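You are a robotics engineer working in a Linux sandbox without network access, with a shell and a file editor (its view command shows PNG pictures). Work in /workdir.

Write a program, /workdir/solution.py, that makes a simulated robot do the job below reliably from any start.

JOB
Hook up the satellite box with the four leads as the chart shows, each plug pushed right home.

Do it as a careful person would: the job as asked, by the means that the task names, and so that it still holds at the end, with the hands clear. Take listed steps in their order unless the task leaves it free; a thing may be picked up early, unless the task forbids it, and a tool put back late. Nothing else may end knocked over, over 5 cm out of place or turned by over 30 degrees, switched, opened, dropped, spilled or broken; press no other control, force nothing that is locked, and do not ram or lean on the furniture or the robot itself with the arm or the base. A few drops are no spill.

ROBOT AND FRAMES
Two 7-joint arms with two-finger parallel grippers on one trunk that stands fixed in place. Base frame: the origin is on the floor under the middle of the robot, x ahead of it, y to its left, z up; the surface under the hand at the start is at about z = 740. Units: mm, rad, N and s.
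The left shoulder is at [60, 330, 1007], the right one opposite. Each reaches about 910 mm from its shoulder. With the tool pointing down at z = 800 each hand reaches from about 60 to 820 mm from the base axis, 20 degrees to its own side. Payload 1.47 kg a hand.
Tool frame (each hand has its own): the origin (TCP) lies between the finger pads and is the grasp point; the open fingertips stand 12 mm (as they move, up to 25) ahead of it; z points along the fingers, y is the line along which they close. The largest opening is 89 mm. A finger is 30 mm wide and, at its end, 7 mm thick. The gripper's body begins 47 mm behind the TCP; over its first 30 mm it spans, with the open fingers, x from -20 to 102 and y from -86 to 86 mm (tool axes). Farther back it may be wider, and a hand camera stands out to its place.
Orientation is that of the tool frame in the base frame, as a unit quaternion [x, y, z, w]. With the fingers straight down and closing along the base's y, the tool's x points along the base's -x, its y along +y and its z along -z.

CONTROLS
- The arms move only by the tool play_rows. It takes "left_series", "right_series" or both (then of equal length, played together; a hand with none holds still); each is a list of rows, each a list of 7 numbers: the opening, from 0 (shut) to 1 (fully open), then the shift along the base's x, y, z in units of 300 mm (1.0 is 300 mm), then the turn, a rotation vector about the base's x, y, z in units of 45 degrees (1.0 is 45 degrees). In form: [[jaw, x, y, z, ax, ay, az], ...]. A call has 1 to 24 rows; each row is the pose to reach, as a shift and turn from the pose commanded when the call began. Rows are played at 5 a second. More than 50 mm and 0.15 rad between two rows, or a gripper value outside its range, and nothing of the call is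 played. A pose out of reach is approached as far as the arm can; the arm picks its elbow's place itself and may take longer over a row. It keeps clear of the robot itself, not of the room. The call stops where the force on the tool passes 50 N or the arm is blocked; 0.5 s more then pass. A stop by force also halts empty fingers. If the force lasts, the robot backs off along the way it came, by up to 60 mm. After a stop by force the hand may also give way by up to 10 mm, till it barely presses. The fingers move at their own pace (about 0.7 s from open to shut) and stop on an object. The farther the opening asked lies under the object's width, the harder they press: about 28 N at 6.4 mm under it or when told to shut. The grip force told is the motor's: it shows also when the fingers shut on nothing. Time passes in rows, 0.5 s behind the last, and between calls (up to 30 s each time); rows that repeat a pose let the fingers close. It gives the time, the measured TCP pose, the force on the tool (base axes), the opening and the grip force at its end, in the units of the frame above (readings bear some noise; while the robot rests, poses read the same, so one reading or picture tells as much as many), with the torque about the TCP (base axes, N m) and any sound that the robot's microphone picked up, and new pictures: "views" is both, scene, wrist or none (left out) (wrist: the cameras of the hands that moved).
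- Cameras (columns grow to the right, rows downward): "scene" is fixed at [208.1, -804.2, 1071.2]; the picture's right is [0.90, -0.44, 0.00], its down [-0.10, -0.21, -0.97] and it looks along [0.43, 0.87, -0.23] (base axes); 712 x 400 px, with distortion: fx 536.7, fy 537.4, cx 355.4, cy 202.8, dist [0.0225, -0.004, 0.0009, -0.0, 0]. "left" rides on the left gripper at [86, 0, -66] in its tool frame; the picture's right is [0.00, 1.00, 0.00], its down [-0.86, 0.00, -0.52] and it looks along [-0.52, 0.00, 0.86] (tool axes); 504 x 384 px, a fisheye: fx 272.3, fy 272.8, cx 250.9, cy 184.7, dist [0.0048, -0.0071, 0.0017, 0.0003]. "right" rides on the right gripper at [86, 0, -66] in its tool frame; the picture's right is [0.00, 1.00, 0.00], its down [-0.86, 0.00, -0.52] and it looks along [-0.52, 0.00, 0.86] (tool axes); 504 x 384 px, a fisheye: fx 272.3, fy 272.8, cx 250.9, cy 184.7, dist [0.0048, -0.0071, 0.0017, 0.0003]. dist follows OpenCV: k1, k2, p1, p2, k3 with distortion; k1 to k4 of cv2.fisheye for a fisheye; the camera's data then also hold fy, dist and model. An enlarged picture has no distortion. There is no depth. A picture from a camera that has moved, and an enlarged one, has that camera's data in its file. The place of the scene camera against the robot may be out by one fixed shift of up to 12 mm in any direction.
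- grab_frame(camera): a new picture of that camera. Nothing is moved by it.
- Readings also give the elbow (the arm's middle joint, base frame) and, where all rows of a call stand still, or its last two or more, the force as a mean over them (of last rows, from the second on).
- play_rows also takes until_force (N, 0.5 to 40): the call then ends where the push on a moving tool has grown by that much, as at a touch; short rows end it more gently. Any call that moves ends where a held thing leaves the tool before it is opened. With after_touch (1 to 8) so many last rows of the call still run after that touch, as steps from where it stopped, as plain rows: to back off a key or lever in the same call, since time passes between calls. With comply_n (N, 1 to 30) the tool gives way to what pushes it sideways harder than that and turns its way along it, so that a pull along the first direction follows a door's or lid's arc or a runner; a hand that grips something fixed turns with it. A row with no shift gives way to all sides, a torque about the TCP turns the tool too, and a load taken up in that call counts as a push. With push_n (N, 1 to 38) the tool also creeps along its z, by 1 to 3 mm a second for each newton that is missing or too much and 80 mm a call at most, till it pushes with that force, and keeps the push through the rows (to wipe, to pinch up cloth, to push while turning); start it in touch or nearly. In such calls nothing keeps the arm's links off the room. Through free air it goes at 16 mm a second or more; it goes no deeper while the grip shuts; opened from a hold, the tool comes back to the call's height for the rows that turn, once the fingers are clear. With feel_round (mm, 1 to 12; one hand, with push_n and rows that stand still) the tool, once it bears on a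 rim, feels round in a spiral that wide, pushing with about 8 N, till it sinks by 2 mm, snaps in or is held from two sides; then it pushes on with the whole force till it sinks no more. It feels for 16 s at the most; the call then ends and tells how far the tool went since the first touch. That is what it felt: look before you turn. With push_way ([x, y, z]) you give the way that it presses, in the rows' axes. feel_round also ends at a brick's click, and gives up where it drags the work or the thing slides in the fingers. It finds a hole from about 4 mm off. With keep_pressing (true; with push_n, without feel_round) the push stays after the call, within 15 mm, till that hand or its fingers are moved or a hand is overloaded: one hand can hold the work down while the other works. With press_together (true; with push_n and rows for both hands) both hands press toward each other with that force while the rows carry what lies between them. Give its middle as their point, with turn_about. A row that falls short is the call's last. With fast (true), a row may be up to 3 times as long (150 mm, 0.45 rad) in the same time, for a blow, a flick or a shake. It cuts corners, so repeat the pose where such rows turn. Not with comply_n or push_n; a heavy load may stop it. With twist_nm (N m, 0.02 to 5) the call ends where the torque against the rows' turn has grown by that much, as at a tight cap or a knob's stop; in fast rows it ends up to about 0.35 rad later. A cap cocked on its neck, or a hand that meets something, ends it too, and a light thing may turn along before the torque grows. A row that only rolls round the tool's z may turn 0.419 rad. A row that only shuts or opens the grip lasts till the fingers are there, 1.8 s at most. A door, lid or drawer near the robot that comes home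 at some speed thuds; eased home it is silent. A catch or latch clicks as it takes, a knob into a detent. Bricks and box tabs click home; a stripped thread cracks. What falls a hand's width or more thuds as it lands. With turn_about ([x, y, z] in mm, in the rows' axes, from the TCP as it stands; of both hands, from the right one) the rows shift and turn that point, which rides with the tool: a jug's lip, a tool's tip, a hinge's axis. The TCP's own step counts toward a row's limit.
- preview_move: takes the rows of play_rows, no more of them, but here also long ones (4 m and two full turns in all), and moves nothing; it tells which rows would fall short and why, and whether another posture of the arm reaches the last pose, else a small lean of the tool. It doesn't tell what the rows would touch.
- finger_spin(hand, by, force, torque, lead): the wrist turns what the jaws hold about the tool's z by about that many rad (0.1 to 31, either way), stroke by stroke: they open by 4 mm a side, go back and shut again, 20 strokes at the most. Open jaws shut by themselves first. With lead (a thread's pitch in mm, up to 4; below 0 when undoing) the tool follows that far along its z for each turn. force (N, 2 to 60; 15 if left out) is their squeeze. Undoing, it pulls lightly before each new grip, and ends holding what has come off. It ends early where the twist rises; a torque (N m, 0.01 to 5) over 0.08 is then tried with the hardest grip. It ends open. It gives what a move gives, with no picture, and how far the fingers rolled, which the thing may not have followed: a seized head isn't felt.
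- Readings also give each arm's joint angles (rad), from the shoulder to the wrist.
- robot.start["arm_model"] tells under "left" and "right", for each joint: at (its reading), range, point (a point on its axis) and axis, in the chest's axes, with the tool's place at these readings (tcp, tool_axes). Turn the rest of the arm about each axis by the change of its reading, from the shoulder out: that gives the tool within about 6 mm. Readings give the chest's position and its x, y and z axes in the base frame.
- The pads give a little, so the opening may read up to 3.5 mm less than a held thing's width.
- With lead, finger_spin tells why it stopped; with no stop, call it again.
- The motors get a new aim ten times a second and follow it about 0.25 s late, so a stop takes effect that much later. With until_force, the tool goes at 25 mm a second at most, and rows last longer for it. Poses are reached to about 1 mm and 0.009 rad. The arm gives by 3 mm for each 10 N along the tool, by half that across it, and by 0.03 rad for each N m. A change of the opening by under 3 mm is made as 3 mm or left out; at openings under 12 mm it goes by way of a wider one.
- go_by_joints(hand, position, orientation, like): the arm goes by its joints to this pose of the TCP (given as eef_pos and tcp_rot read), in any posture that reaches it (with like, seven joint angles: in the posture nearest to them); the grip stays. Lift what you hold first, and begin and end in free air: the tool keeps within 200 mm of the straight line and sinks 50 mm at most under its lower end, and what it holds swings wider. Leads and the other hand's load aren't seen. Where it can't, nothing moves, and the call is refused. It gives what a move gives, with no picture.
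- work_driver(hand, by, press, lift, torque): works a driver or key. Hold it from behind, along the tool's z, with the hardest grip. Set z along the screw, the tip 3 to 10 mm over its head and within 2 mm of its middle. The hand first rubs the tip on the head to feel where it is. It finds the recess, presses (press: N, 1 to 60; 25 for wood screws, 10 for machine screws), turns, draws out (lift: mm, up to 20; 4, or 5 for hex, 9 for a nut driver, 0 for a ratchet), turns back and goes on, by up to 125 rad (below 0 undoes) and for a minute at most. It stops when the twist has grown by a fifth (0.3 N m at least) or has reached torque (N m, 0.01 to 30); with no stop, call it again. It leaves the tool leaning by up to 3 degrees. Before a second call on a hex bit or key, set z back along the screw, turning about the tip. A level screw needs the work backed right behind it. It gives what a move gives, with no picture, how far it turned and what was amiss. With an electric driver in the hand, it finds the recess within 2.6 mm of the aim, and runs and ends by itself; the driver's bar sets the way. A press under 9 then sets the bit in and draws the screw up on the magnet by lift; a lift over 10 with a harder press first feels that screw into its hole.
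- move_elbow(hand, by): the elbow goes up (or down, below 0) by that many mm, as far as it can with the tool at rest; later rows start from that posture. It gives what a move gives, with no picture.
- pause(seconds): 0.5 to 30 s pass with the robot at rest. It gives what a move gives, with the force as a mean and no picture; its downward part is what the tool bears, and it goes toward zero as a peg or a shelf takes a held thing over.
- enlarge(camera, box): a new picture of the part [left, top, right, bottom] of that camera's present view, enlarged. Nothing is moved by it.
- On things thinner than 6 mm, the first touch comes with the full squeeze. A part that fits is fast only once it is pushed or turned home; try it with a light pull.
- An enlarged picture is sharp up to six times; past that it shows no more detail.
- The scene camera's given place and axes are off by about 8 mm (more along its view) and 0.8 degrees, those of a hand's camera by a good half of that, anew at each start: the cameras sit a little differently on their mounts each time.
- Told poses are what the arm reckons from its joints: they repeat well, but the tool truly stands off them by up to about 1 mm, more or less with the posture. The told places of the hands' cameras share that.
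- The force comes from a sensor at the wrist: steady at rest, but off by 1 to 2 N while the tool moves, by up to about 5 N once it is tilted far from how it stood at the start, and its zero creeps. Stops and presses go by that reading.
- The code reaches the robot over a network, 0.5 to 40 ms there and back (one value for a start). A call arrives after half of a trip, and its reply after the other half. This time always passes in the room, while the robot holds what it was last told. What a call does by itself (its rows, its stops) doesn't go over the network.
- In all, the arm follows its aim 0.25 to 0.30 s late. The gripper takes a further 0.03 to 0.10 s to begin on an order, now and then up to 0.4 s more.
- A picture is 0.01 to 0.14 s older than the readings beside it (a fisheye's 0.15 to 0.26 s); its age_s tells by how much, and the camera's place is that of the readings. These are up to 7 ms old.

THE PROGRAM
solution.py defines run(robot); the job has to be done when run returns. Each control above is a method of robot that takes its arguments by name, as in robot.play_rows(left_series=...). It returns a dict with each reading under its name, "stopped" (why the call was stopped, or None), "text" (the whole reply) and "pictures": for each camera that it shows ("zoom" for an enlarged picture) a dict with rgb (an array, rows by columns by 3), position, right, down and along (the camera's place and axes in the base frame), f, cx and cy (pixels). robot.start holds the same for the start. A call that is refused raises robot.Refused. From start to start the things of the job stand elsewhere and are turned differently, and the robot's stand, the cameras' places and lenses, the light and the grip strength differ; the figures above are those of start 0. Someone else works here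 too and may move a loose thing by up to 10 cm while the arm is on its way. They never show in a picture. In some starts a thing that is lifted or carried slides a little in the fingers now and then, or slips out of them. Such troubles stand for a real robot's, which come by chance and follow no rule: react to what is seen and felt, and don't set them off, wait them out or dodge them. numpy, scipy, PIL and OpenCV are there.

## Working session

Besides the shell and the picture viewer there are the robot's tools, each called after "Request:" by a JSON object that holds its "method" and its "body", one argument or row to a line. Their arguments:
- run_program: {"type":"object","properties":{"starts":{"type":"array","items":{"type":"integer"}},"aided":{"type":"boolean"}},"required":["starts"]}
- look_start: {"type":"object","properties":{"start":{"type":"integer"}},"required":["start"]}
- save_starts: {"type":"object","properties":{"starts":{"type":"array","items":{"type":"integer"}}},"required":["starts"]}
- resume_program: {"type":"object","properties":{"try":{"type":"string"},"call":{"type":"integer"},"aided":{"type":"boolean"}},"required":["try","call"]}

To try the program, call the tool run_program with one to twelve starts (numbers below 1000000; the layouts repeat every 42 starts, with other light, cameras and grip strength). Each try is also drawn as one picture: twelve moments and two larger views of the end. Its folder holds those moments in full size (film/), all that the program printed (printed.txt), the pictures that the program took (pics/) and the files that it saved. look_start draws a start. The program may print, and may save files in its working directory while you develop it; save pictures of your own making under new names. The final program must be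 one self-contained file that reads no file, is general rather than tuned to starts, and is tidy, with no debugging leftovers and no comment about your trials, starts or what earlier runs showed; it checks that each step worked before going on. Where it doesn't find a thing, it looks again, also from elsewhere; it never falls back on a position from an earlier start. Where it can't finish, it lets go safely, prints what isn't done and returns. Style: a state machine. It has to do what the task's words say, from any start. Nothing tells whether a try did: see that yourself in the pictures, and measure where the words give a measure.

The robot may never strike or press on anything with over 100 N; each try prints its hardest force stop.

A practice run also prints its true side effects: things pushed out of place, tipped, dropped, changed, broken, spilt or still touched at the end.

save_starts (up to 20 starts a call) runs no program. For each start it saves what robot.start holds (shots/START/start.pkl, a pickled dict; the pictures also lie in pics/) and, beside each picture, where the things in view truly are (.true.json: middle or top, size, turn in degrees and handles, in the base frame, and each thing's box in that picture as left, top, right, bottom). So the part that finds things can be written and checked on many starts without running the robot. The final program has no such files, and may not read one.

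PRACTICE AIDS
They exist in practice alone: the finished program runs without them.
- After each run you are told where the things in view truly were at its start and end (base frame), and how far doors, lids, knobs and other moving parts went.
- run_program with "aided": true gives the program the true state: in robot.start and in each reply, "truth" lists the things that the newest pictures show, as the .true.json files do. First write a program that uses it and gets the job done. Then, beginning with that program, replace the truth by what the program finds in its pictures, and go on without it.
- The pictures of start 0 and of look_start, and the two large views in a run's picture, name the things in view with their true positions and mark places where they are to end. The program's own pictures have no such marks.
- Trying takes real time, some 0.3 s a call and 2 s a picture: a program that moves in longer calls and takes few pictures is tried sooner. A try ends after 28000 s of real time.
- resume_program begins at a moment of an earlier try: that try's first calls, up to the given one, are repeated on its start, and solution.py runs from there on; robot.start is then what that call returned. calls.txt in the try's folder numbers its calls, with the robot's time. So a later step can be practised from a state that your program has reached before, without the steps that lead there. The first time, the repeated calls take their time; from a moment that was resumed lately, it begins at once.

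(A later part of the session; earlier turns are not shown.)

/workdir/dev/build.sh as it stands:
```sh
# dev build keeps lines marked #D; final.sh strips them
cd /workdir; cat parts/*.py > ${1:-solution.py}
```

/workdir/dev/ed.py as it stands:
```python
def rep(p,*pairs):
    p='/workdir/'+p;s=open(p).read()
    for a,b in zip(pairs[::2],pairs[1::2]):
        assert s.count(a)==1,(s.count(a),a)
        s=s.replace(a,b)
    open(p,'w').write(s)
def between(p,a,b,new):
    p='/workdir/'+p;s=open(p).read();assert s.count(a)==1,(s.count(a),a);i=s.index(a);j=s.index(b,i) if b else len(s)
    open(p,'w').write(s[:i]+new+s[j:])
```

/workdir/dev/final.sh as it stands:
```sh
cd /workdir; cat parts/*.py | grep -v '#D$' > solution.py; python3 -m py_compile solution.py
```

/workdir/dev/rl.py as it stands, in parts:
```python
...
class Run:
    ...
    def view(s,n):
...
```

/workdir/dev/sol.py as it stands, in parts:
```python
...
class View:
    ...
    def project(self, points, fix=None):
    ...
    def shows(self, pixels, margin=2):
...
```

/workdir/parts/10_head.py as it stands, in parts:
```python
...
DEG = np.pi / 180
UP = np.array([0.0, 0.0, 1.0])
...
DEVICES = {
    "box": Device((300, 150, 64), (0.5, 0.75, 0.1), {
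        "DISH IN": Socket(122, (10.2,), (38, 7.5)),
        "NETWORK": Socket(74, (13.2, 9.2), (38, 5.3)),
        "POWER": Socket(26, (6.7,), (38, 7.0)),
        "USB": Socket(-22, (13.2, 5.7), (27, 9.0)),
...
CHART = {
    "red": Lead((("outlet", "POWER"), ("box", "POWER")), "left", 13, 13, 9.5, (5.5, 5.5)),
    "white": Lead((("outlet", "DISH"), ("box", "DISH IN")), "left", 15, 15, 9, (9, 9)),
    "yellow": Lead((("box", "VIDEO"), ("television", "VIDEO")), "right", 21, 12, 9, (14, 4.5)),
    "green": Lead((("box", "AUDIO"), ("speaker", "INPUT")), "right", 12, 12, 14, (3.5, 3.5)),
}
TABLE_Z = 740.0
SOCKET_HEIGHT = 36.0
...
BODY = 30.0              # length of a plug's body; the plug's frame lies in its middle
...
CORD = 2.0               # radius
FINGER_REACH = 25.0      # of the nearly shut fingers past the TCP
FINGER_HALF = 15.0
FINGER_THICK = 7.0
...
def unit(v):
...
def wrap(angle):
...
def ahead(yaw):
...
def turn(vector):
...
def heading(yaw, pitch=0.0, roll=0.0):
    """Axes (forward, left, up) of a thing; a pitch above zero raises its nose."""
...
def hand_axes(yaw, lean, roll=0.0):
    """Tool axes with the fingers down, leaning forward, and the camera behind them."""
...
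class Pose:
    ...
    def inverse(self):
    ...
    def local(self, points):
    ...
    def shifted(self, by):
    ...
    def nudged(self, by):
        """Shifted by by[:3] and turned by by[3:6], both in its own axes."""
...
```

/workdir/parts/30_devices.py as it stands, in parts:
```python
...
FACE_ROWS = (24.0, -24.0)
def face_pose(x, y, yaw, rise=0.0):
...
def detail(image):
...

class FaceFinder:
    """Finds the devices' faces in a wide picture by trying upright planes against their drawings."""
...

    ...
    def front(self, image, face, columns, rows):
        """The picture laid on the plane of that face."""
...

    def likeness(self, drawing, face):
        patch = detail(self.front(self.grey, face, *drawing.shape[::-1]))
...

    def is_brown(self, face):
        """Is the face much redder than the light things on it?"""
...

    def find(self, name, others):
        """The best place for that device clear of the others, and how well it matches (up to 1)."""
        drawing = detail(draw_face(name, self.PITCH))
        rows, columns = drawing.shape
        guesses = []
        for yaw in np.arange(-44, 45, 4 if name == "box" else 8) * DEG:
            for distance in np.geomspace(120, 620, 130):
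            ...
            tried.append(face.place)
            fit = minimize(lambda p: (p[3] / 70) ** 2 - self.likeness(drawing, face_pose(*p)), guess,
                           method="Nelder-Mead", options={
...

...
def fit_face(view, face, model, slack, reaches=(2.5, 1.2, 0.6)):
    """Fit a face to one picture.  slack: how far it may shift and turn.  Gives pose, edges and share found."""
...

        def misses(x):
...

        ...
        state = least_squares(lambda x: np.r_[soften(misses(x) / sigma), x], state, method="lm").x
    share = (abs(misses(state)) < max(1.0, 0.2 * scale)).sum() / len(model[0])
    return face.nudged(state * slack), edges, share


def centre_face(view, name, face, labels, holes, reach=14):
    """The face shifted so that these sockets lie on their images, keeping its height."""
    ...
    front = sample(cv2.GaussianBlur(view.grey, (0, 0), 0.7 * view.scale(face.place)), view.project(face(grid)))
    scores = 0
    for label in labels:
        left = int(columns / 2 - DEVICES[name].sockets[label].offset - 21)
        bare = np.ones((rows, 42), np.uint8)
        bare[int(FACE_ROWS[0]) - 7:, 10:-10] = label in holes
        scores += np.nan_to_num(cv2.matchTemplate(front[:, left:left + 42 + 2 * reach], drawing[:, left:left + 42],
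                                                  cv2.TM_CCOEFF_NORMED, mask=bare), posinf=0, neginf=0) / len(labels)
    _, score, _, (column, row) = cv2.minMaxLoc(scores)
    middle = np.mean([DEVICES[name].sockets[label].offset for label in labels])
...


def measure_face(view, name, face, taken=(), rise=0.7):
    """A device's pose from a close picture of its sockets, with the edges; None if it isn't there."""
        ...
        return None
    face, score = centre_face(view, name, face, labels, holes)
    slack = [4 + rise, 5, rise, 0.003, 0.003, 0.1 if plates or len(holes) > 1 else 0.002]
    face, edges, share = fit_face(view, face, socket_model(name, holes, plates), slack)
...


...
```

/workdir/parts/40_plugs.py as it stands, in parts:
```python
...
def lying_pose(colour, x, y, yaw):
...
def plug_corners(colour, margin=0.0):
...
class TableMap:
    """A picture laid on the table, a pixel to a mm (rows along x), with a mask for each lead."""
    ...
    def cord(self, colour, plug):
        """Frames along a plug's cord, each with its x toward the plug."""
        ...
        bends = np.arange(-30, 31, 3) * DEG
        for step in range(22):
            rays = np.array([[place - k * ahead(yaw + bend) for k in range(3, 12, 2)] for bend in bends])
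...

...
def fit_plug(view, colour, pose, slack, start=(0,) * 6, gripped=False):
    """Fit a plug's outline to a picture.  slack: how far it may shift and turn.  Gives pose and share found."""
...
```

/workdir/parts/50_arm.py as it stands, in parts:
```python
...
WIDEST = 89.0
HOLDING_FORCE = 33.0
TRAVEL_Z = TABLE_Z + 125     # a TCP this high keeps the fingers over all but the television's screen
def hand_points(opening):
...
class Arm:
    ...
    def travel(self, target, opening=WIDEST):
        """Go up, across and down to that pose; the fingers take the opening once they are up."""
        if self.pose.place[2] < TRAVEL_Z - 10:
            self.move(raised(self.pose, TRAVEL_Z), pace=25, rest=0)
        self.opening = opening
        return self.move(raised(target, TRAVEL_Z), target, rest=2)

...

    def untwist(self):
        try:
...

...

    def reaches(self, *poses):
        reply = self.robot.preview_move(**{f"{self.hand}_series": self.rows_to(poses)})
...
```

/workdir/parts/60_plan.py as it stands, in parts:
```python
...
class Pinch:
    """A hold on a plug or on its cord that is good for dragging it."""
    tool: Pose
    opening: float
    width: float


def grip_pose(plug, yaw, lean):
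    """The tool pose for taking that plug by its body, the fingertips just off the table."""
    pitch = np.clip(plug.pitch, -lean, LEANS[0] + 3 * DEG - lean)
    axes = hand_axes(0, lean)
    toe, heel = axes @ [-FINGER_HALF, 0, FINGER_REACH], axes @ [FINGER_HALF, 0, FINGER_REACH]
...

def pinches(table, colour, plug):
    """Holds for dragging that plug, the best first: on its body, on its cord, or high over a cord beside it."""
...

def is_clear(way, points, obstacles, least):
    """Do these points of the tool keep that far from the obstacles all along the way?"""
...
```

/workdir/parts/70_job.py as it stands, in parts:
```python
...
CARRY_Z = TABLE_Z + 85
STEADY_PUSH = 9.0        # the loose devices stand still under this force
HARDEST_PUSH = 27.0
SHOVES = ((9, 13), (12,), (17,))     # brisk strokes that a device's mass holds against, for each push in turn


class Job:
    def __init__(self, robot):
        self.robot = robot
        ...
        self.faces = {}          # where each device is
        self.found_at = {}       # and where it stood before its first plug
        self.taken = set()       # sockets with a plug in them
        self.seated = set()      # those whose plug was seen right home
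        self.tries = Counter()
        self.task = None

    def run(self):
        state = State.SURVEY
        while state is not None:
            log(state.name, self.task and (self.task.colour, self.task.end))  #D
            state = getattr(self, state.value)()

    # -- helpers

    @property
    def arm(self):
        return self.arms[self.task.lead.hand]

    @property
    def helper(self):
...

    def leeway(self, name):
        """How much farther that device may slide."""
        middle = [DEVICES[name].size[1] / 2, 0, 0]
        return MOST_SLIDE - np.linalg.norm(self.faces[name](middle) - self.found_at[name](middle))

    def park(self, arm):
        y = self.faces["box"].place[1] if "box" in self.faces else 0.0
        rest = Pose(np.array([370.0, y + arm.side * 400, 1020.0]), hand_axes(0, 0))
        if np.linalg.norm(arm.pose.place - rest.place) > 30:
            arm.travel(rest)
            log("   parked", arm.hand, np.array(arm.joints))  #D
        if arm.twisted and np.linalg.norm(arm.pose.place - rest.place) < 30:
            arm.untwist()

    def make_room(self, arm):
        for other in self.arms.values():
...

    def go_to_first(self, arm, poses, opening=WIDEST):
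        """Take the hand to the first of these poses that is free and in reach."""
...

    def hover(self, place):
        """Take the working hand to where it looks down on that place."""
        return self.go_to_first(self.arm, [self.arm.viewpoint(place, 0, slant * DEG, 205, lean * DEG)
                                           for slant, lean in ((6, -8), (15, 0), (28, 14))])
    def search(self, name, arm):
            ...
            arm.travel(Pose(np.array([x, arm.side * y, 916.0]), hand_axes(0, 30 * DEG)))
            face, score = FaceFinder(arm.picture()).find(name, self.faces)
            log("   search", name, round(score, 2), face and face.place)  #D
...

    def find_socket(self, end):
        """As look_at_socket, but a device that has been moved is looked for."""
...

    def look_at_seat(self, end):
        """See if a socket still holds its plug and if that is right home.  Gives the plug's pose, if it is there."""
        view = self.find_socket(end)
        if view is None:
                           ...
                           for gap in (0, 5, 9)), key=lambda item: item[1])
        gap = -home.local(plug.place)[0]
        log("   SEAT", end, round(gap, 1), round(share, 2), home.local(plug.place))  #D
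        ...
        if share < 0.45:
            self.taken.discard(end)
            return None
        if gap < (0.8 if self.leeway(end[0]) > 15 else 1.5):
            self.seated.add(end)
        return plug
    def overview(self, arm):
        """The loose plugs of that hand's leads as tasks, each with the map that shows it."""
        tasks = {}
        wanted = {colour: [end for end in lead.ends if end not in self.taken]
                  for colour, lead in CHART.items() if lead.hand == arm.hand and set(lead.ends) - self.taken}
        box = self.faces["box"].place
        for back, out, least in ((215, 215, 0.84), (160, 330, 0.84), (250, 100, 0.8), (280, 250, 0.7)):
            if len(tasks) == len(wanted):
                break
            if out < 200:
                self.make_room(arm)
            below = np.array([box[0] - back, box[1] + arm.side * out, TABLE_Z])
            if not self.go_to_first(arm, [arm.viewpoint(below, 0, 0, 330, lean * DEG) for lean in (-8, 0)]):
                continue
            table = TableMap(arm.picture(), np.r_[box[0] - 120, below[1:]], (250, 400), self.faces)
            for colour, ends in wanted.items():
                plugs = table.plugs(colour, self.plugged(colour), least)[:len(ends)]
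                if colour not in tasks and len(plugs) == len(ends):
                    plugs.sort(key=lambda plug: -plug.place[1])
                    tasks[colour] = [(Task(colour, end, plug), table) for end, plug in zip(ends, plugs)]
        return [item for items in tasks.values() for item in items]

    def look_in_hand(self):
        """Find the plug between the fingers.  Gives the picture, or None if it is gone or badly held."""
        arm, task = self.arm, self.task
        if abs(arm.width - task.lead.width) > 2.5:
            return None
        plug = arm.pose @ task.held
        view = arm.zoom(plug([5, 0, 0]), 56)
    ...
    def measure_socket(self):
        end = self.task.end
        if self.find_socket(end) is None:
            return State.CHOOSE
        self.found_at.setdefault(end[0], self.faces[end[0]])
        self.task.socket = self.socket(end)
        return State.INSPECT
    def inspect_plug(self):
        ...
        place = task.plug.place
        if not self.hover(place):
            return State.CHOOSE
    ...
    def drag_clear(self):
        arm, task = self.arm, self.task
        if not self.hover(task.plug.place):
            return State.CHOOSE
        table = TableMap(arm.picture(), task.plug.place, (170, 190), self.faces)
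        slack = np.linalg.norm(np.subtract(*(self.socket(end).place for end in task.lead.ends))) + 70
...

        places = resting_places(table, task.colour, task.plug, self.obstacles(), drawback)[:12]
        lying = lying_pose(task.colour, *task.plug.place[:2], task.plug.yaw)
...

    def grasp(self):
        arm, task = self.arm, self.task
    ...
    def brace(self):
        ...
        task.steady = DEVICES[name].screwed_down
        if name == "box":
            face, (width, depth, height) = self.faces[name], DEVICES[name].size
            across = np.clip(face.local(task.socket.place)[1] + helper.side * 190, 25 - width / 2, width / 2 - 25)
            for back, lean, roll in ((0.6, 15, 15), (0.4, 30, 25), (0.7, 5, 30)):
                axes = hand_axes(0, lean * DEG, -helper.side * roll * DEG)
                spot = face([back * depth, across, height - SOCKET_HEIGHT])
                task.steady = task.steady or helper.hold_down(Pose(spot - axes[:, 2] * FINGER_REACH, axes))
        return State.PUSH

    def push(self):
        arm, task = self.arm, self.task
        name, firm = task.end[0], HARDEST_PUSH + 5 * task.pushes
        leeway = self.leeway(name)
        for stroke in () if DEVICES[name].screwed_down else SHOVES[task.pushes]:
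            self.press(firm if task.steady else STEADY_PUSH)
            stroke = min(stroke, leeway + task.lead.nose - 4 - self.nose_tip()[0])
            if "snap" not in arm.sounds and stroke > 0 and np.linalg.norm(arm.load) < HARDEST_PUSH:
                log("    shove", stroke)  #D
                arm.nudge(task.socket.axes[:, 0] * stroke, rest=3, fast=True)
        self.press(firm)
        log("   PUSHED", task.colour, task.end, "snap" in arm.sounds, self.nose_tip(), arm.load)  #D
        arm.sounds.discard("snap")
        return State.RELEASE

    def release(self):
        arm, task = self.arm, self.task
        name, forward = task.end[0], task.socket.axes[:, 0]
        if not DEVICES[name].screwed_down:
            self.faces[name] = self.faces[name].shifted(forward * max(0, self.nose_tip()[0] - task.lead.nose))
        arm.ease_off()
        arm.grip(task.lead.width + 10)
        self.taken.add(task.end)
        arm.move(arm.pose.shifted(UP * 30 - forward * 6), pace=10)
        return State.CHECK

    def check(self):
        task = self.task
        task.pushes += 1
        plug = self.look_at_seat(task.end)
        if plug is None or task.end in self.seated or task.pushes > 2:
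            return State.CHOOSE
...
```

View /workdir/v/a.png

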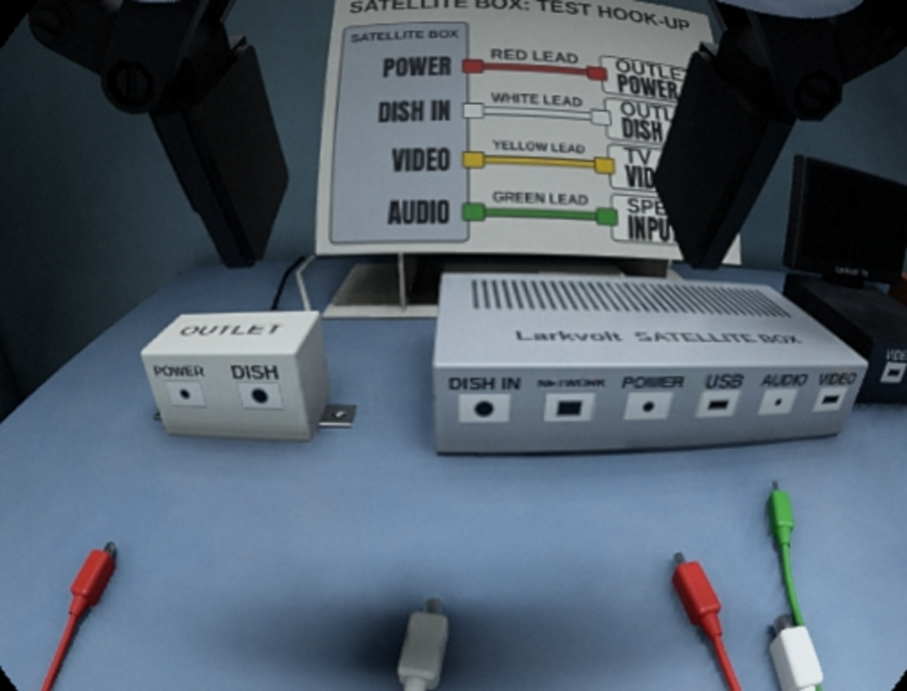

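```bash
cd /workdir/dev
cat > /tmp/e1.py <<'E'
from ed import *
between('parts/50_arm.py','    def untwist(self):','    def reaches(self','''    def untwist(self, pose):
        """Go to that pose in the posture that the arm began with."""
        try:
            self.read(self.robot.go_by_joints(hand=self.hand, position=pose.place.tolist(), like=self.easy_joints,
                                              orientation=Rotation.from_matrix(pose.axes).as_quat().tolist()))
            log("   untwist", np.array(self.joints), self.pose.place)  #D
        except self.robot.Refused:
            log("   untwist", traceback.format_exc()[-300:])  #D
            print(f"The {self.hand} arm can't change its posture here.")

    def drag(self, pinch, goal):
        """Take that hold, bring it to the goal low over the table and let go.

        The fingers come down shut and part only right over the lead, which sweeps other cords aside.
        """
        if not self.travel(pinch.tool.shifted(UP * 50), 0.0):
            return
        self.move(raised(pinch.tool, TABLE_Z + pinch.top + 4 + FINGER_REACH), until_force=5)
        self.grip(pinch.opening)
        if not self.move(pinch.tool, until_force=5):
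            self.nudge(UP * 0.7)
        self.grip(0.0)
        log("   pinch", self.width, self.pose.place - pinch.tool.place)  #D
        if 1 < self.width < pinch.width + 2:
            self.move(self.pose.shifted(UP * 7), goal.shifted(UP * 7), goal.shifted(UP), until_force=5)
        self.grip(pinch.opening)

    def hold_down(self, touch):
        """Press the open fingers down on a thing that they touch at that pose."""
        if not (self.travel(touch.shifted(UP * 25)) and self.move(touch.shifted(UP * 5), pace=10, rest=2)):
            return False
        self.tare()
        for _ in range(12):
            if self.load[2] < HOLDING_FORCE:
                self.nudge(np.array([-0.4 * (self.load[2] > 2), 0, -3]), rest=2)
        log("   hold", self.pose.place - touch.place, self.load)  #D
        return self.load[2] > HOLDING_FORCE / 2

''')
rep('parts/50_arm.py','HOLDING_FORCE = 33.0','HOLDING_FORCE = 30.0',
'''        if self.pose.place[2] < TRAVEL_Z - 10:
            self.move(raised(self.pose, TRAVEL_Z), pace=25, rest=0)
''','''        for _ in range(2):       # a move ends early where a thing leaves the fingers
            if self.pose.place[2] < TRAVEL_Z - 10:
                self.move(raised(self.pose, TRAVEL_Z), pace=25, rest=0)
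''')
rep('parts/10_head.py','FINGER_HALF = 15.0','OPEN_REACH = 12.0        # of the open ones\nFINGER_HALF = 15.0')
rep('parts/60_plan.py','''    tool: Pose
    opening: float
    width: float
''','''    tool: Pose
    width: float         # of what is held
    top: float           # its height over the table
    distance: float      # from the plug's middle

    @property
    def opening(self):
        return self.width + 9
''')
between('parts/60_plan.py','def pinches(','def is_clear(','''def pinches(table, colour, plug, used):
    """Holds for dragging that plug, the nearest and freest first; holds like those used before come later."""
    lead = CHART[colour]
    holds = [(Pose(plug([x, 0, 0]), heading(plug.yaw)), lead.width, lead.height) for x in (0, -8, 8, -18, 18)]
    holds += [(frame, 2 * CORD, 2 * CORD) for frame in table.cord(colour, plug)[::2] if table.covers(frame.place)]
    rated = []
    for frame, width, top in holds:
        distance = np.linalg.norm(frame.place - plug.place)
        crowding = sum(table.crowding(colour, frame, -18, 18, width / 2 + spare) for spare in (4, 8, 13))
        on_body = distance < BODY
        over_table = 0.8 if not on_body else 2.0 if crowding <= SPECKS else 2 * CORD + 1.5
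        cost = (0.15 if on_body else 0.5) * crowding + 0.4 * distance
        cost += sum(60 * (abs(distance - other.distance) < 25) for other in used)
        for yaw in sorted((frame.yaw, wrap(frame.yaw + np.pi)), key=abs):
            tool = Pose(np.r_[frame.place[:2], TABLE_Z + over_table + FINGER_REACH], hand_axes(yaw, 0))
            rated.append((cost, Pinch(tool, width, top, distance)))
    return cheapest_first(rated)


def resting_places(table, colour, plug, obstacles, drawback):
    """Poses near a plug where it would be easier to take, the best first; drawback rates a place."""
    half, rated = CHART[colour].width / 2, []
    shifts = [np.zeros(3)] + [far * ahead(way) for far in (25, 45, 70, 100) for way in np.arange(12) * 30 * DEG]
    for swing in {np.clip(-plug.yaw, -most, most) for most in (0.0, 45 * DEG, 90 * DEG)}:
        for shift in shifts[int(abs(swing) < 20 * DEG):]:
            place = lying_pose(colour, *(plug.place + shift)[:2], plug.yaw + swing)
            points = place(plug_corners(colour, 12))
            if table.covers(points) and clearance(points, obstacles) > 15:
                cost = np.linalg.norm(shift) + 70 * abs(place.yaw) + drawback(place)
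                cost += 2 * max(0, 40 - clearance(points + UP * SOCKET_HEIGHT, obstacles))
                cost += 300 * (table.crowding(colour, place, -35, 30, half + 16) > SPECKS)
                cost += 45 * (table.crowding(colour, place, -60, 40, half + 32) > SPECKS)
                rated.append((cost, place))
    return cheapest_first(rated)


def drag_goals(pinch, plug, places):
    """Where the tool has to go to bring a plug to each of these places.  Far down the cord it can only pull."""
    pull = unit((pinch.tool.place - plug.place)[:2])
    if pinch.distance < 80:
        return [place @ plug.inverse() @ pinch.tool for place in places]
    return [pinch.tool.shifted(place.place - plug.place) for place in places
            if (place.place - plug.place)[:2] @ pull > 30]


''')
rep('parts/60_plan.py','def grip_pose(','''def cheapest_first(rated):
    return [item for _, item in sorted(rated, key=lambda pair: pair[0])]


def grip_pose(''')
rep('parts/40_plugs.py','range(22)','range(38)')
J='parts/70_job.py'
rep(J,'''        self.found_at = {}       # and where it stood before its first plug
''','''        self.slid = Counter()    # and how far the pushes have moved it
''','''        self.seated = set()      # those whose plug was seen right home
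''','''        self.snapped = set()     # those whose plug was heard to snap in
        self.seated = set()      # those whose plug was seen right home
        self.pinched = {end: [] for end in ENDS}
''')
between(J,'    def leeway(self','    def make_room','''    def leeway(self, name):
        """How much farther that device may slide."""
        return MOST_SLIDE - self.slid[name]

    def park(self, arm, untwist=False):
        y = self.faces["box"].place[1] if "box" in self.faces else 0.0
        rest = Pose(np.array([370.0, y + arm.side * 400, 1020.0]), hand_axes(0, 0))
        if np.linalg.norm(arm.pose.place - rest.place) > 30:
            arm.travel(rest)
            log("   parked", arm.hand, np.array(arm.joints))  #D
        if (untwist or arm.twisted) and np.linalg.norm(arm.pose.place - rest.place) < 100:
            arm.untwist(rest)

''')
between(J,'    def go_to_first','    def hover','''    def go_to_first(self, arm, poses):
        """Take the hand to the first of these poses that is free and in reach, in another posture if need be."""
        for _ in range(2):
            for pose in poses:
                if clearance(pose(hand_points(WIDEST)), self.obstacles()) > 10 and arm.can_travel(pose):
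                    return arm.travel(pose)
            self.park(arm, untwist=True)
        return False

''')
rep(J,'''    def look_at_seat(self, end):
        """See if a socket still holds its plug and if that is right home.  Gives the plug's pose, if it is there."""
''','''    def look_at_seat(self, end, strict=False):
        """See if a socket still holds its plug and if that is right home.  Gives the plug's pose, if it is there."""
''','''            self.taken.discard(end)
            return None
        if gap < (0.8 if self.leeway(end[0]) > 15 else 1.5):''','''            self.taken.discard(end)
            self.snapped.discard(end)
            return None
        if gap < (SNAP_GAP if end in self.snapped and not strict else TIGHT_GAP):''',
'STEADY_PUSH = 9.0 ','''TIGHT_GAP = 0.8          # a plug that stands out no more than this is right home
SNAP_GAP = 1.5           # one that has snapped in may stand out so far if another push takes it no deeper
STEADY_PUSH = 9.0 ''',
'find(name, self.faces)','find(name, self.faces, self.taken)',
'''        self.found_at.setdefault(end[0], self.faces[end[0]])
''','',
'plug = self.look_at_seat(task.end)','plug = self.look_at_seat(task.end, strict=task.pushes == 1 and self.leeway(task.end[0]) > 10)')
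between(J,'        tasks = {}\n','    def look_in_hand','''        wanted = {colour: [end for end in lead.ends if end not in self.taken]
                  for colour, lead in CHART.items() if lead.hand == arm.hand}
        tasks = {colour: [] for colour in wanted}
        box = self.faces["box"].place
        for back, out, least in ((215, 215, 0.84), (160, 330, 0.84), (250, 100, 0.8), (280, 250, 0.7)):
            missing = [colour for colour in wanted if len(tasks[colour]) < len(wanted[colour])]
            if not missing:
                break
            if out < 200:
                self.make_room(arm)
            below = np.array([box[0] - back, box[1] + arm.side * out, TABLE_Z])
            if not self.go_to_first(arm, [arm.viewpoint(below, 0, 0, 330, lean * DEG) for lean in (-8, 0)]):
                continue
            table = TableMap(arm.picture(), np.r_[box[0] - 120, below[1:]], (250, 400), self.faces)
            for colour in missing:
                ends = wanted[colour]
                plugs = table.plugs(colour, self.plugged(colour), least)[:len(ends)]
                plugs.sort(key=lambda plug: -plug.place[1])
                if len(plugs) == 1:
                    ends = sorted(ends, key=lambda end: np.linalg.norm(self.socket(end).place - plugs[0].place))
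                if len(plugs) > len(tasks[colour]):
                    tasks[colour] = [(Task(colour, end, plug), table) for end, plug in zip(ends, plugs)]
        return [item for items in tasks.values() for item in items]

''')
between(J,'        places = resting_places','    def grasp(self)','''        plug, obstacles = lying_pose(task.colour, *task.plug.place[:2], task.plug.yaw), self.obstacles()
        places = resting_places(table, task.colour, plug, obstacles, drawback)
        for pinch in pinches(table, task.colour, plug, self.pinched[task.end]):
            hand = hand_points(pinch.opening)
            if not (is_clear([raised(pinch.tool, CARRY_Z), pinch.tool], hand, obstacles, 3)
                    and arm.can_travel(pinch.tool)):
                continue
            for goal in drag_goals(pinch, plug, places)[:12]:
                if (is_clear([pinch.tool, goal, raised(goal, CARRY_Z)], hand, obstacles, 3)
                        and arm.can_travel(pinch.tool, goal)):
                    log("   drag", plug.local(pinch.tool.place), pinch.width, goal.place - pinch.tool.place, round(wrap(goal.yaw - pinch.tool.yaw) / DEG))  #D
                    self.pinched[task.end].append(pinch)
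                    arm.drag(pinch, goal)
                    return State.CHOOSE
        self.park(arm, untwist=True)
        return State.CHOOSE

''')
between(J,'        if name == "box":\n            face, (width','    def check(self)','''        if name == "box":
            face, (width, depth, height) = self.faces[name], DEVICES[name].size
            for beside, back, lean, yaw in BRACES:
                across = face.local(task.socket.place)[1] + helper.side * beside
                spot = face([back * depth, np.clip(across, 60 - width / 2, width / 2 - 60), height - SOCKET_HEIGHT])
                axes = hand_axes(-helper.side * yaw * DEG, lean * DEG)
                touch = Pose(spot - axes @ [FINGER_HALF, 0, OPEN_REACH], axes)
                if helper.can_travel(touch.shifted(-UP * 25)):
                    task.steady = helper.hold_down(touch)
                    break
        return State.PUSH

    def push(self):
        arm, task = self.arm, self.task
        name, firm = task.end[0], HARDEST_PUSH + 5 * task.pushes
        strokes = () if DEVICES[name].screwed_down else (TAP,) if task.end in self.snapped else SHOVES[task.pushes]
        for stroke in strokes:
            self.press(firm if task.steady else STEADY_PUSH)
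            stroke = min(stroke, self.leeway(name) + task.lead.nose - 4 - self.nose_tip()[0])
            if "snap" not in arm.sounds and stroke > 0 and np.linalg.norm(arm.load) < HARDEST_PUSH:
                log("    shove", stroke)  #D
                arm.nudge(task.socket.axes[:, 0] * stroke, rest=3, fast=True)
        self.press(firm)
        log("   PUSHED", task.colour, task.end, "snap" in arm.sounds, self.nose_tip(), arm.load)  #D
        if "snap" in arm.sounds:
            arm.sounds.remove("snap")
            self.snapped.add(task.end)
        return State.RELEASE

    def release(self):
        arm, task = self.arm, self.task
        name, forward = task.end[0], task.socket.axes[:, 0]
        if not DEVICES[name].screwed_down:
            slide = max(0, self.nose_tip()[0] - task.lead.nose)
            self.slid[name] += slide
            self.faces[name] = self.faces[name].shifted(forward * slide)
        arm.ease_off()
        arm.grip(task.lead.width + 10)
        self.taken.add(task.end)
        arm.move(arm.pose.shifted(UP * 30 - forward * 6), pace=10)
        return State.CHECK

''')
rep(J,'''for each push in turn
''','''for each push in turn
TAP = 7                              # the stroke for a plug that has snapped in already
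# Where the other hand holds the box down: how far beside the socket and how far back, its lean and inward turn.
BRACES = ((100, 0.65, 12, 0), (120, 0.5, 28, 0), (160, 0.35, 30, 20), (210, 0.3, 30, 25))
''')
D='parts/30_devices.py'
between(D,'    def likeness','    def is_brown','''    def likeness(self, drawing, bare, face):
        patch = detail(self.front(self.grey, face, *drawing.shape[::-1]))[bare]
        return np.corrcoef(patch, drawing[bare])[0, 1] if patch.std() > 2 else 0.0

''')
rep(D,'def find(self, name, others):','def find(self, name, others, taken):',
'''        rows, columns = drawing.shape
        guesses''','''        rows, columns = drawing.shape
        bare = bare_part(name, taken, drawing.shape, self.PITCH)
        guesses''','self.likeness(drawing, face_pose','self.likeness(drawing, bare, face_pose',
'class FaceFinder:','''def bare_part(name, taken, shape, pitch):
    """The part of a face's drawing that the plugs in the taken sockets can't hide."""
    bare = np.ones(shape, bool)
    y = ((shape[1] - 1) / 2 - np.arange(shape[1])) * pitch
    for label, socket in DEVICES[name].sockets.items():
        if (name, label) in taken:
            bare[int((FACE_ROWS[0] - 8) / pitch):, abs(y - socket.offset) < 24] = False
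    return bare


class FaceFinder:''',
'def centre_face(view, name, face, labels, holes, reach=14):','def centre_face(view, name, face, labels, taken, reach=18):',
'''    scores = 0
''','''    bare, scores = bare_part(name, taken, drawing.shape, 1.0).astype(np.uint8), 0
''','''        bare = np.ones((rows, 42), np.uint8)
        bare[int(FACE_ROWS[0]) - 7:, 10:-10] = label in holes
        scores += np.nan_to_num(cv2.matchTemplate(front[:, left:left + 42 + 2 * reach], drawing[:, left:left + 42],
                                                  cv2.TM_CCOEFF_NORMED, mask=bare), posinf=0, neginf=0) / len(labels)
''','''        match = cv2.matchTemplate(front[:, left:left + 42 + 2 * reach], drawing[:, left:left + 42],
                                  cv2.TM_CCOEFF_NORMED, mask=bare[:, left:left + 42])
        scores += np.nan_to_num(match, posinf=0, neginf=0) / len(labels)
''','centre_face(view, name, face, labels, holes)\n','centre_face(view, name, face, labels, taken)\n')
E
cp -r ../parts /tmp/parts_021; PYTHONPATH=. python3 /tmp/e1.py
cat > t_face.py <<'E'
"""centre_face scores on recorded socket pictures: right pose, and one pitch off"""
import sys,re; sys.path.insert(0,'/workdir/dev')
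import rl; from rl import *
rl.log=lambda *a:None
res={}
for d in sorted(glob.glob('/workdir/runs/021_start*')):
    r=Run(d.split('/')[-1]);taken=set();L=open(d+'/log.txt').read().split('\n')
    for i,l in enumerate(L):
        if l.startswith('RELEASE'):q=l.split("'");taken.add((q[3],q[5]))
        if l.startswith(('CHECK','MEASURE')):
            q=l.split("'");name,label=q[3],q[5];j=i+1
            while L[j][:1]==' ':j+=1
            n=int(L[j].split()[-2][1:]);s=[x for x in L[i:j] if ' socket' in x]
            if not s:continue
            old=[x for x in L[i:j] if ' face' in x][-1].split()[2]
            v=[float(x) for x in re.findall(r'-?\d+\.\d+',s[-1])]
            f=face_pose(v[0],v[1],v[3]*DEG).nudged([0,-DEVICES[name].sockets[label].offset,0,0,0,0]);view=r.view(n);out=[]
            for off in ([6,5],[0,48],[0,-48],[40,0]):
                g=f.nudged([*off,0,0,0,0]);dev=DEVICES[name]
                labels=[a for a,s in dev.sockets.items() if view.shows(view.project(g([[0,s.offset+k,0] for k in(-20,20)])),8).all()]
                if not labels: out.append(0);continue
                h,sc=centre_face(view,name,g,labels,taken);m=measure_face(view,name,g,taken)
                if off==[6,5]:out+=[sc,np.linalg.norm(h.place-f.place),np.linalg.norm(m[0].place-f.place) if m else 99]
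                else:out.append(sc+(10 if m else 0))
            res.setdefault((name,sum(t[0]==name for t in taken)),[]).append([float(old)]+out)
np.set_printoptions(precision=2)
for k in sorted(res):a=np.array(res[k]);print(k,len(a),'old/new min',a[:,:2].min(0),'err',a[:,2:4].max(0),'wrong max',a[:,4:].max(0))
E
python3 t_face.py
```

```text
('box', 0) 8 old/new min [0.87 0.80] err [1.44 1.26] wrong max [10.64 10.76  0.14]
('box', 1) 17 old/new min [0.69 0.76] err [1.58 1.40] wrong max [10.74 10.77  0.29]
('box', 2) 17 old/new min [0.61 0.71] err [2.74 1.83] wrong max [10.70 10.79  0.25]
('box', 3) 31 old/new min [0.47 0.66] err [2.24 1.18] wrong max [10.70 10.78  0.37]
('box', 4) 10 old/new min [0.59 0.71] err [1.05 0.99] wrong max [10.68 10.78  0.23]
('outlet', 0) 9 old/new min [0.76 0.64] err [1.56 0.92] wrong max [10.54  0.53  0.35]
('outlet', 1) 10 old/new min [0.55 0.67] err [1.89 0.08] wrong max [0.29 0.45 0.37]
('speaker', 0) 8 old/new min [0.93 0.91] err [0.63 0.42] wrong max [0.00 0.00 0.24]
('speaker', 1) 8 old/new min [0.85 0.77] err [0.68 0.30] wrong max [0.00 0.00 0.53]
('television', 0) 8 old/new min [0.90 0.85] err [1.30 1.55] wrong max [10.48 10.84  0.40]
('television', 1) 8 old/new min [0.78 0.75] err [1.94 1.67] wrong max [ 0.31 10.67  0.25]
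```

```bash
cd /workdir/dev && cat > /tmp/e2.py <<'E'
from ed import *
rep('parts/30_devices.py','''    share = (abs(misses(state)) < max(1.0, 0.2 * scale)).sum() / len(model[0])
''','''    fitted = edges.kinds[abs(misses(state)) < max(1.0, 0.2 * scale)]
    share = min((fitted == kind).sum() / (model[3] == kind).sum() for kind in set(model[3]))
    fit_face.share = share  #D
''')
rep('dev/t_face.py','out+=[sc,np','out+=[sc,rl.fit_face.share,np','out.append(sc+(10 if m else 0))','out.append(rl.fit_face.share*(sc>.45))',"a[:,:2].min(0),'err',a[:,2:4].max(0),'wrong max',a[:,4:].max(0)","a[:,:3].min(0),'err',a[:,3:5].max(0),'wrong max',a[:,5:].max(0)")
E
PYTHONPATH=. python3 /tmp/e2.py; python3 t_face.py; cat > /tmp/t3.py <<'E'
import sys,re; sys.path.insert(0,'/workdir/dev')
import rl; from rl import *
for run,ns,taken in (('021_start9',range(60,64),['VIDEO','DISH IN','AUDIO']),('021_start27',range(96,100),['VIDEO','DISH IN','AUDIO','POWER'])):
    r=Run(run)
    for n in ns:
        f,s=FaceFinder(r.view(n)).find('box',{},{('box',t) for t in taken});print(run,n,round(s,2),f and f.place)
r=Run('021_start9')
for n,name in zip(range(1,5),['box','television','outlet','speaker']):
    f,s=FaceFinder(r.view(n)).find(name,{},set());print(name,round(s,2),f and f.place)
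E
python3 /tmp/t3.py
```

```text
('box', 0) 8 old/new min [0.87 0.80 0.89] err [1.44 1.26] wrong max [0.20 0.33 0.00]
('box', 1) 17 old/new min [0.69 0.76 0.90] err [1.58 1.40] wrong max [1.00 1.00 0.00]
('box', 2) 17 old/new min [0.61 0.71 0.85] err [2.74 1.83] wrong max [0.54 1.00 0.00]
('box', 3) 31 old/new min [0.47 0.66 0.75] err [2.24 1.18] wrong max [0.94 1.00 0.00]
('box', 4) 10 old/new min [0.59 0.71 0.88] err [1.05 0.99] wrong max [0.94 1.00 0.00]
('outlet', 0) 9 old/new min [0.76 0.64 1.00] err [1.56 0.92] wrong max [0.54 0.33 0.00]
('outlet', 1) 10 old/new min [0.55 0.67 1.00] err [1.89 0.08] wrong max [0.00 0.12 0.00]
('speaker', 0) 8 old/new min [0.93 0.91 0.50] err [0.63 0.42] wrong max [0.00 0.00 0.00]
('speaker', 1) 8 old/new min [0.85 0.77 0.85] err [0.68 0.30] wrong max [0.00 0.00 0.22]
('television', 0) 8 old/new min [0.90 0.85 1.00] err [1.30 1.55] wrong max [0.23 0.28 0.00]
('television', 1) 8 old/new min [0.78 0.75 0.90] err [1.94 1.67] wrong max [0.00 1.00 0.00]
021_start9 60 0.92 [534.4 103.4 774.4]
021_start9 61 0.92 [533.0 103.9 775.5]
021_start9 62 0.83 [536.5 100.0 773.1]
021_start9 63 0.93 [533.4 101.6 775.1]
021_start27 96 0.92 [698.9 168.0 775.1]
021_start27 97 0.93 [697.3 168.4 775.5]
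021_start27 98 0.84 [698.6 167.9 776.7]
021_start27 99 0.92 [698.9 167.5 775.0]
box 0.97 [522.2 106.6 775.1]
television 0.98 [ 552.3 -155.6  775.7]
outlet 0.95 [535.3 390.5 774.4]
speaker 0.98 [ 583.9 -328.6  774.9]
```

```bash
cd /workdir/dev && grep -h "face speaker" ../runs/0{19,20,21}_*/log.txt | awk '{print $4}' | sort | tr '\n' ' '; echo;  grep -h "   hole" ../runs/0{19,20,21}_*/log.txt | awk '{print $3}' | sort | head -20| tr '\n' ' '; cat > /tmp/e3.py <<'E'
from ed import *
J='parts/70_job.py'
between(J,'    def find_socket(','        gap = -home','''    def find_socket(self, end, afresh):
        """As look_at_socket, but a device that has been moved is looked for; afresh: it may well have been."""
        name = end[0]
        if DEVICES[name].screwed_down and any(other == name for other, _ in self.taken):
            return self.look_at_socket(end)
        view = None if afresh else self.look_at_socket(end)
        if view is None and self.search(name, self.arms[SURVEYOR[name]]):
            view = self.look_at_socket(end)
        return view

    def look_at_seat(self, end, strict=False):
        """See if a socket still holds its plug and if that is right home.  Gives the plug's pose, if it is there."""
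        for afresh in (False, True):
            view = self.find_socket(end, afresh)
            if view is None:
                return None
            home = self.home_pose(end)
            plug, share = max((fit_plug(view, ENDS[end], home, [4, 0.7, 0.2, 0.1, 0.02, 0.02], (-gap, 0, 0, 0, 0, 0))
                               for gap in (0, 5, 9)), key=lambda item: item[1])
            if share >= 0.45:
                break
''')
rep(J,'if self.find_socket(end) is None:','if self.find_socket(end, afresh=self.tries[end] > 1 + len(self.pinched[end])) is None:')
between(J,'    def run(self):','    # -- helpers','''    def run(self):
        state = State.SURVEY
        try:
            while state is not None:
                log(state.name, self.task and (self.task.colour, self.task.end))  #D
                state = getattr(self, state.value)()
        except self.robot.Refused as refusal:
            print(f"The robot refused a call in state {state.name}: {refusal}")
            if self.task is not None and self.task.grip is not None and self.arm.opening == 0:
                self.put_down()
            self.finish()

''')
E
PYTHONPATH=. python3 /tmp/e3.py; cat > /tmp/d9.py <<'E'
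import sys,time; sys.path.insert(0,'/workdir/dev')
from rl import *
for run,n,sock,pl in (('021_start9',93,(532,129.9,3.3),(496.5,257.4,24)),('021_start29',61,(561.8,31.5,3.3),(518.8,-54.1,-6)),('021_start29',93,(561.8,31.5,3.3),(522,-64,-11))):
    r=Run(run);j=Job.__new__(Job);j.faces={'box':face_pose(sock[0],sock[1],sock[2]*DEG).nudged([0,-26,0,0,0,0])};j.taken={('box',a) for a in('VIDEO','AUDIO','DISH IN')}
    plug=lying_pose('red',pl[0],pl[1],pl[2]*DEG);t=time.time()
    table=TableMap(r.view(n),plug.place,(170,190),j.faces);ob=j.obstacles();s=j.socket(('box','POWER'))
    places=resting_places(table,'red',plug,ob,lambda p:0.15*np.linalg.norm(p.place-s([-110,0,0])))
    print(run,len(places),round(time.time()-t,1))
    for p in pinches(table,'red',plug,[])[:20:2]:
        h=hand_points(p.opening);ok=is_clear([raised(p.tool,CARRY_Z),p.tool],h,ob,3)
        g=[g for g in drag_goals(p,plug,places)[:12] if ok and is_clear([p.tool,g,raised(g,CARRY_Z)],h,ob,3)]
        print('  ',plug.local(p.tool.place),ok,g and g[0].place-p.tool.place)
E
python3 /tmp/d9.py
```

```text
0.33 0.83 0.83 0.83 0.85 0.85 0.85 0.85 0.85 0.85 0.85 0.85 0.85 0.85 0.85 0.85 0.86 0.86 0.86 0.86 0.86 0.86 0.86 0.86 0.86 0.87 0.87 0.87 0.87 0.87 0.87 0.87 0.87 0.89 0.89 0.89 0.89 0.89 0.89 0.89 0.89 0.89 0.89 0.89 0.89 0.89 0.89 0.89 0.89 0.89 0.89 0.89 0.89 0.89 
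0.47 0.63 0.73 0.74 0.74 1.0 1.0 1.0 1.0 1.0 1.0 1.0 1.0 1.0 1.0 1.0 1.0 1.0 1.0 1.0 021_start9 18 0.1
   [ 0.0  0.0 20.5] False []
   [-8.0 -0.0 20.5] False []
   [ 8.0  0.0 20.5] False []
   [-18.0   0.0  20.5] False []
   [18.0  0.0 20.5] False []
   [-45.0  -0.5  19.3] True [-4.1 63.3  0.0]
   [-55.0  -1.0  19.3] True [-5.2 67.3  0.0]
   [-74.8  -3.7  19.3] True [-8.0 75.1  0.0]
   [-64.9  -2.1  19.3] True [-6.5 71.2  0.0]
021_start29 5 0.1
   [-8.0  0.0 24.0] False []
   [ 0.0  0.0 24.0] False []
   [-18.0   0.0  24.0] True [-35.1  58.7   0.0]
   [ 8.0  0.0 24.0] False []
   [18.0 -0.0 24.0] False []
   [-74.9  -1.8  19.3] True [-35.2  52.8   0.0]
   [-55.0  -0.5  19.3] True [-35.2  54.9   0.0]
   [-45.0  -0.3  19.3] True [-35.2  55.9   0.0]
   [-65.0  -0.8  19.3] True [-35.3  53.8   0.0]
021_start29 5 0.1
   [ 0.0  0.0 24.0] False []
   [-8.0 -0.0 24.0] False []
   [-18.0   0.0  24.0] True [-35.3  57.2   0.0]
   [ 8.0  0.0 24.0] False []
   [18.0 -0.0 24.0] False []
   [-55.0  -0.8  19.3] True [-35.9  50.1   0.0]
   [-45.0   0.0  19.3] True [-35.8  52.0   0.0]
   [-74.9  -2.4  19.3] True [-35.9  46.3   0.0]
   [-64.9  -2.1  19.3] True [-35.8  48.2   0.0]
```

```bash
cd /workdir/dev && cat > /tmp/e4.py <<'E'
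from ed import *
J='parts/70_job.py'
rep(J,'def hover(self, place):','def hover(self, place, distance):','slant * DEG, 205, lean','slant * DEG, distance, lean',
'self.hover(place)','self.hover(place, 205)','self.hover(task.plug.place)','self.hover(task.plug.place - [75, 0, 0], 265)','(170, 190)','(200, 200)')
E
PYTHONPATH=. python3 /tmp/e4.py; sh build.sh; python3 -m py_compile ../solution.py
```

```text
(no output)
```

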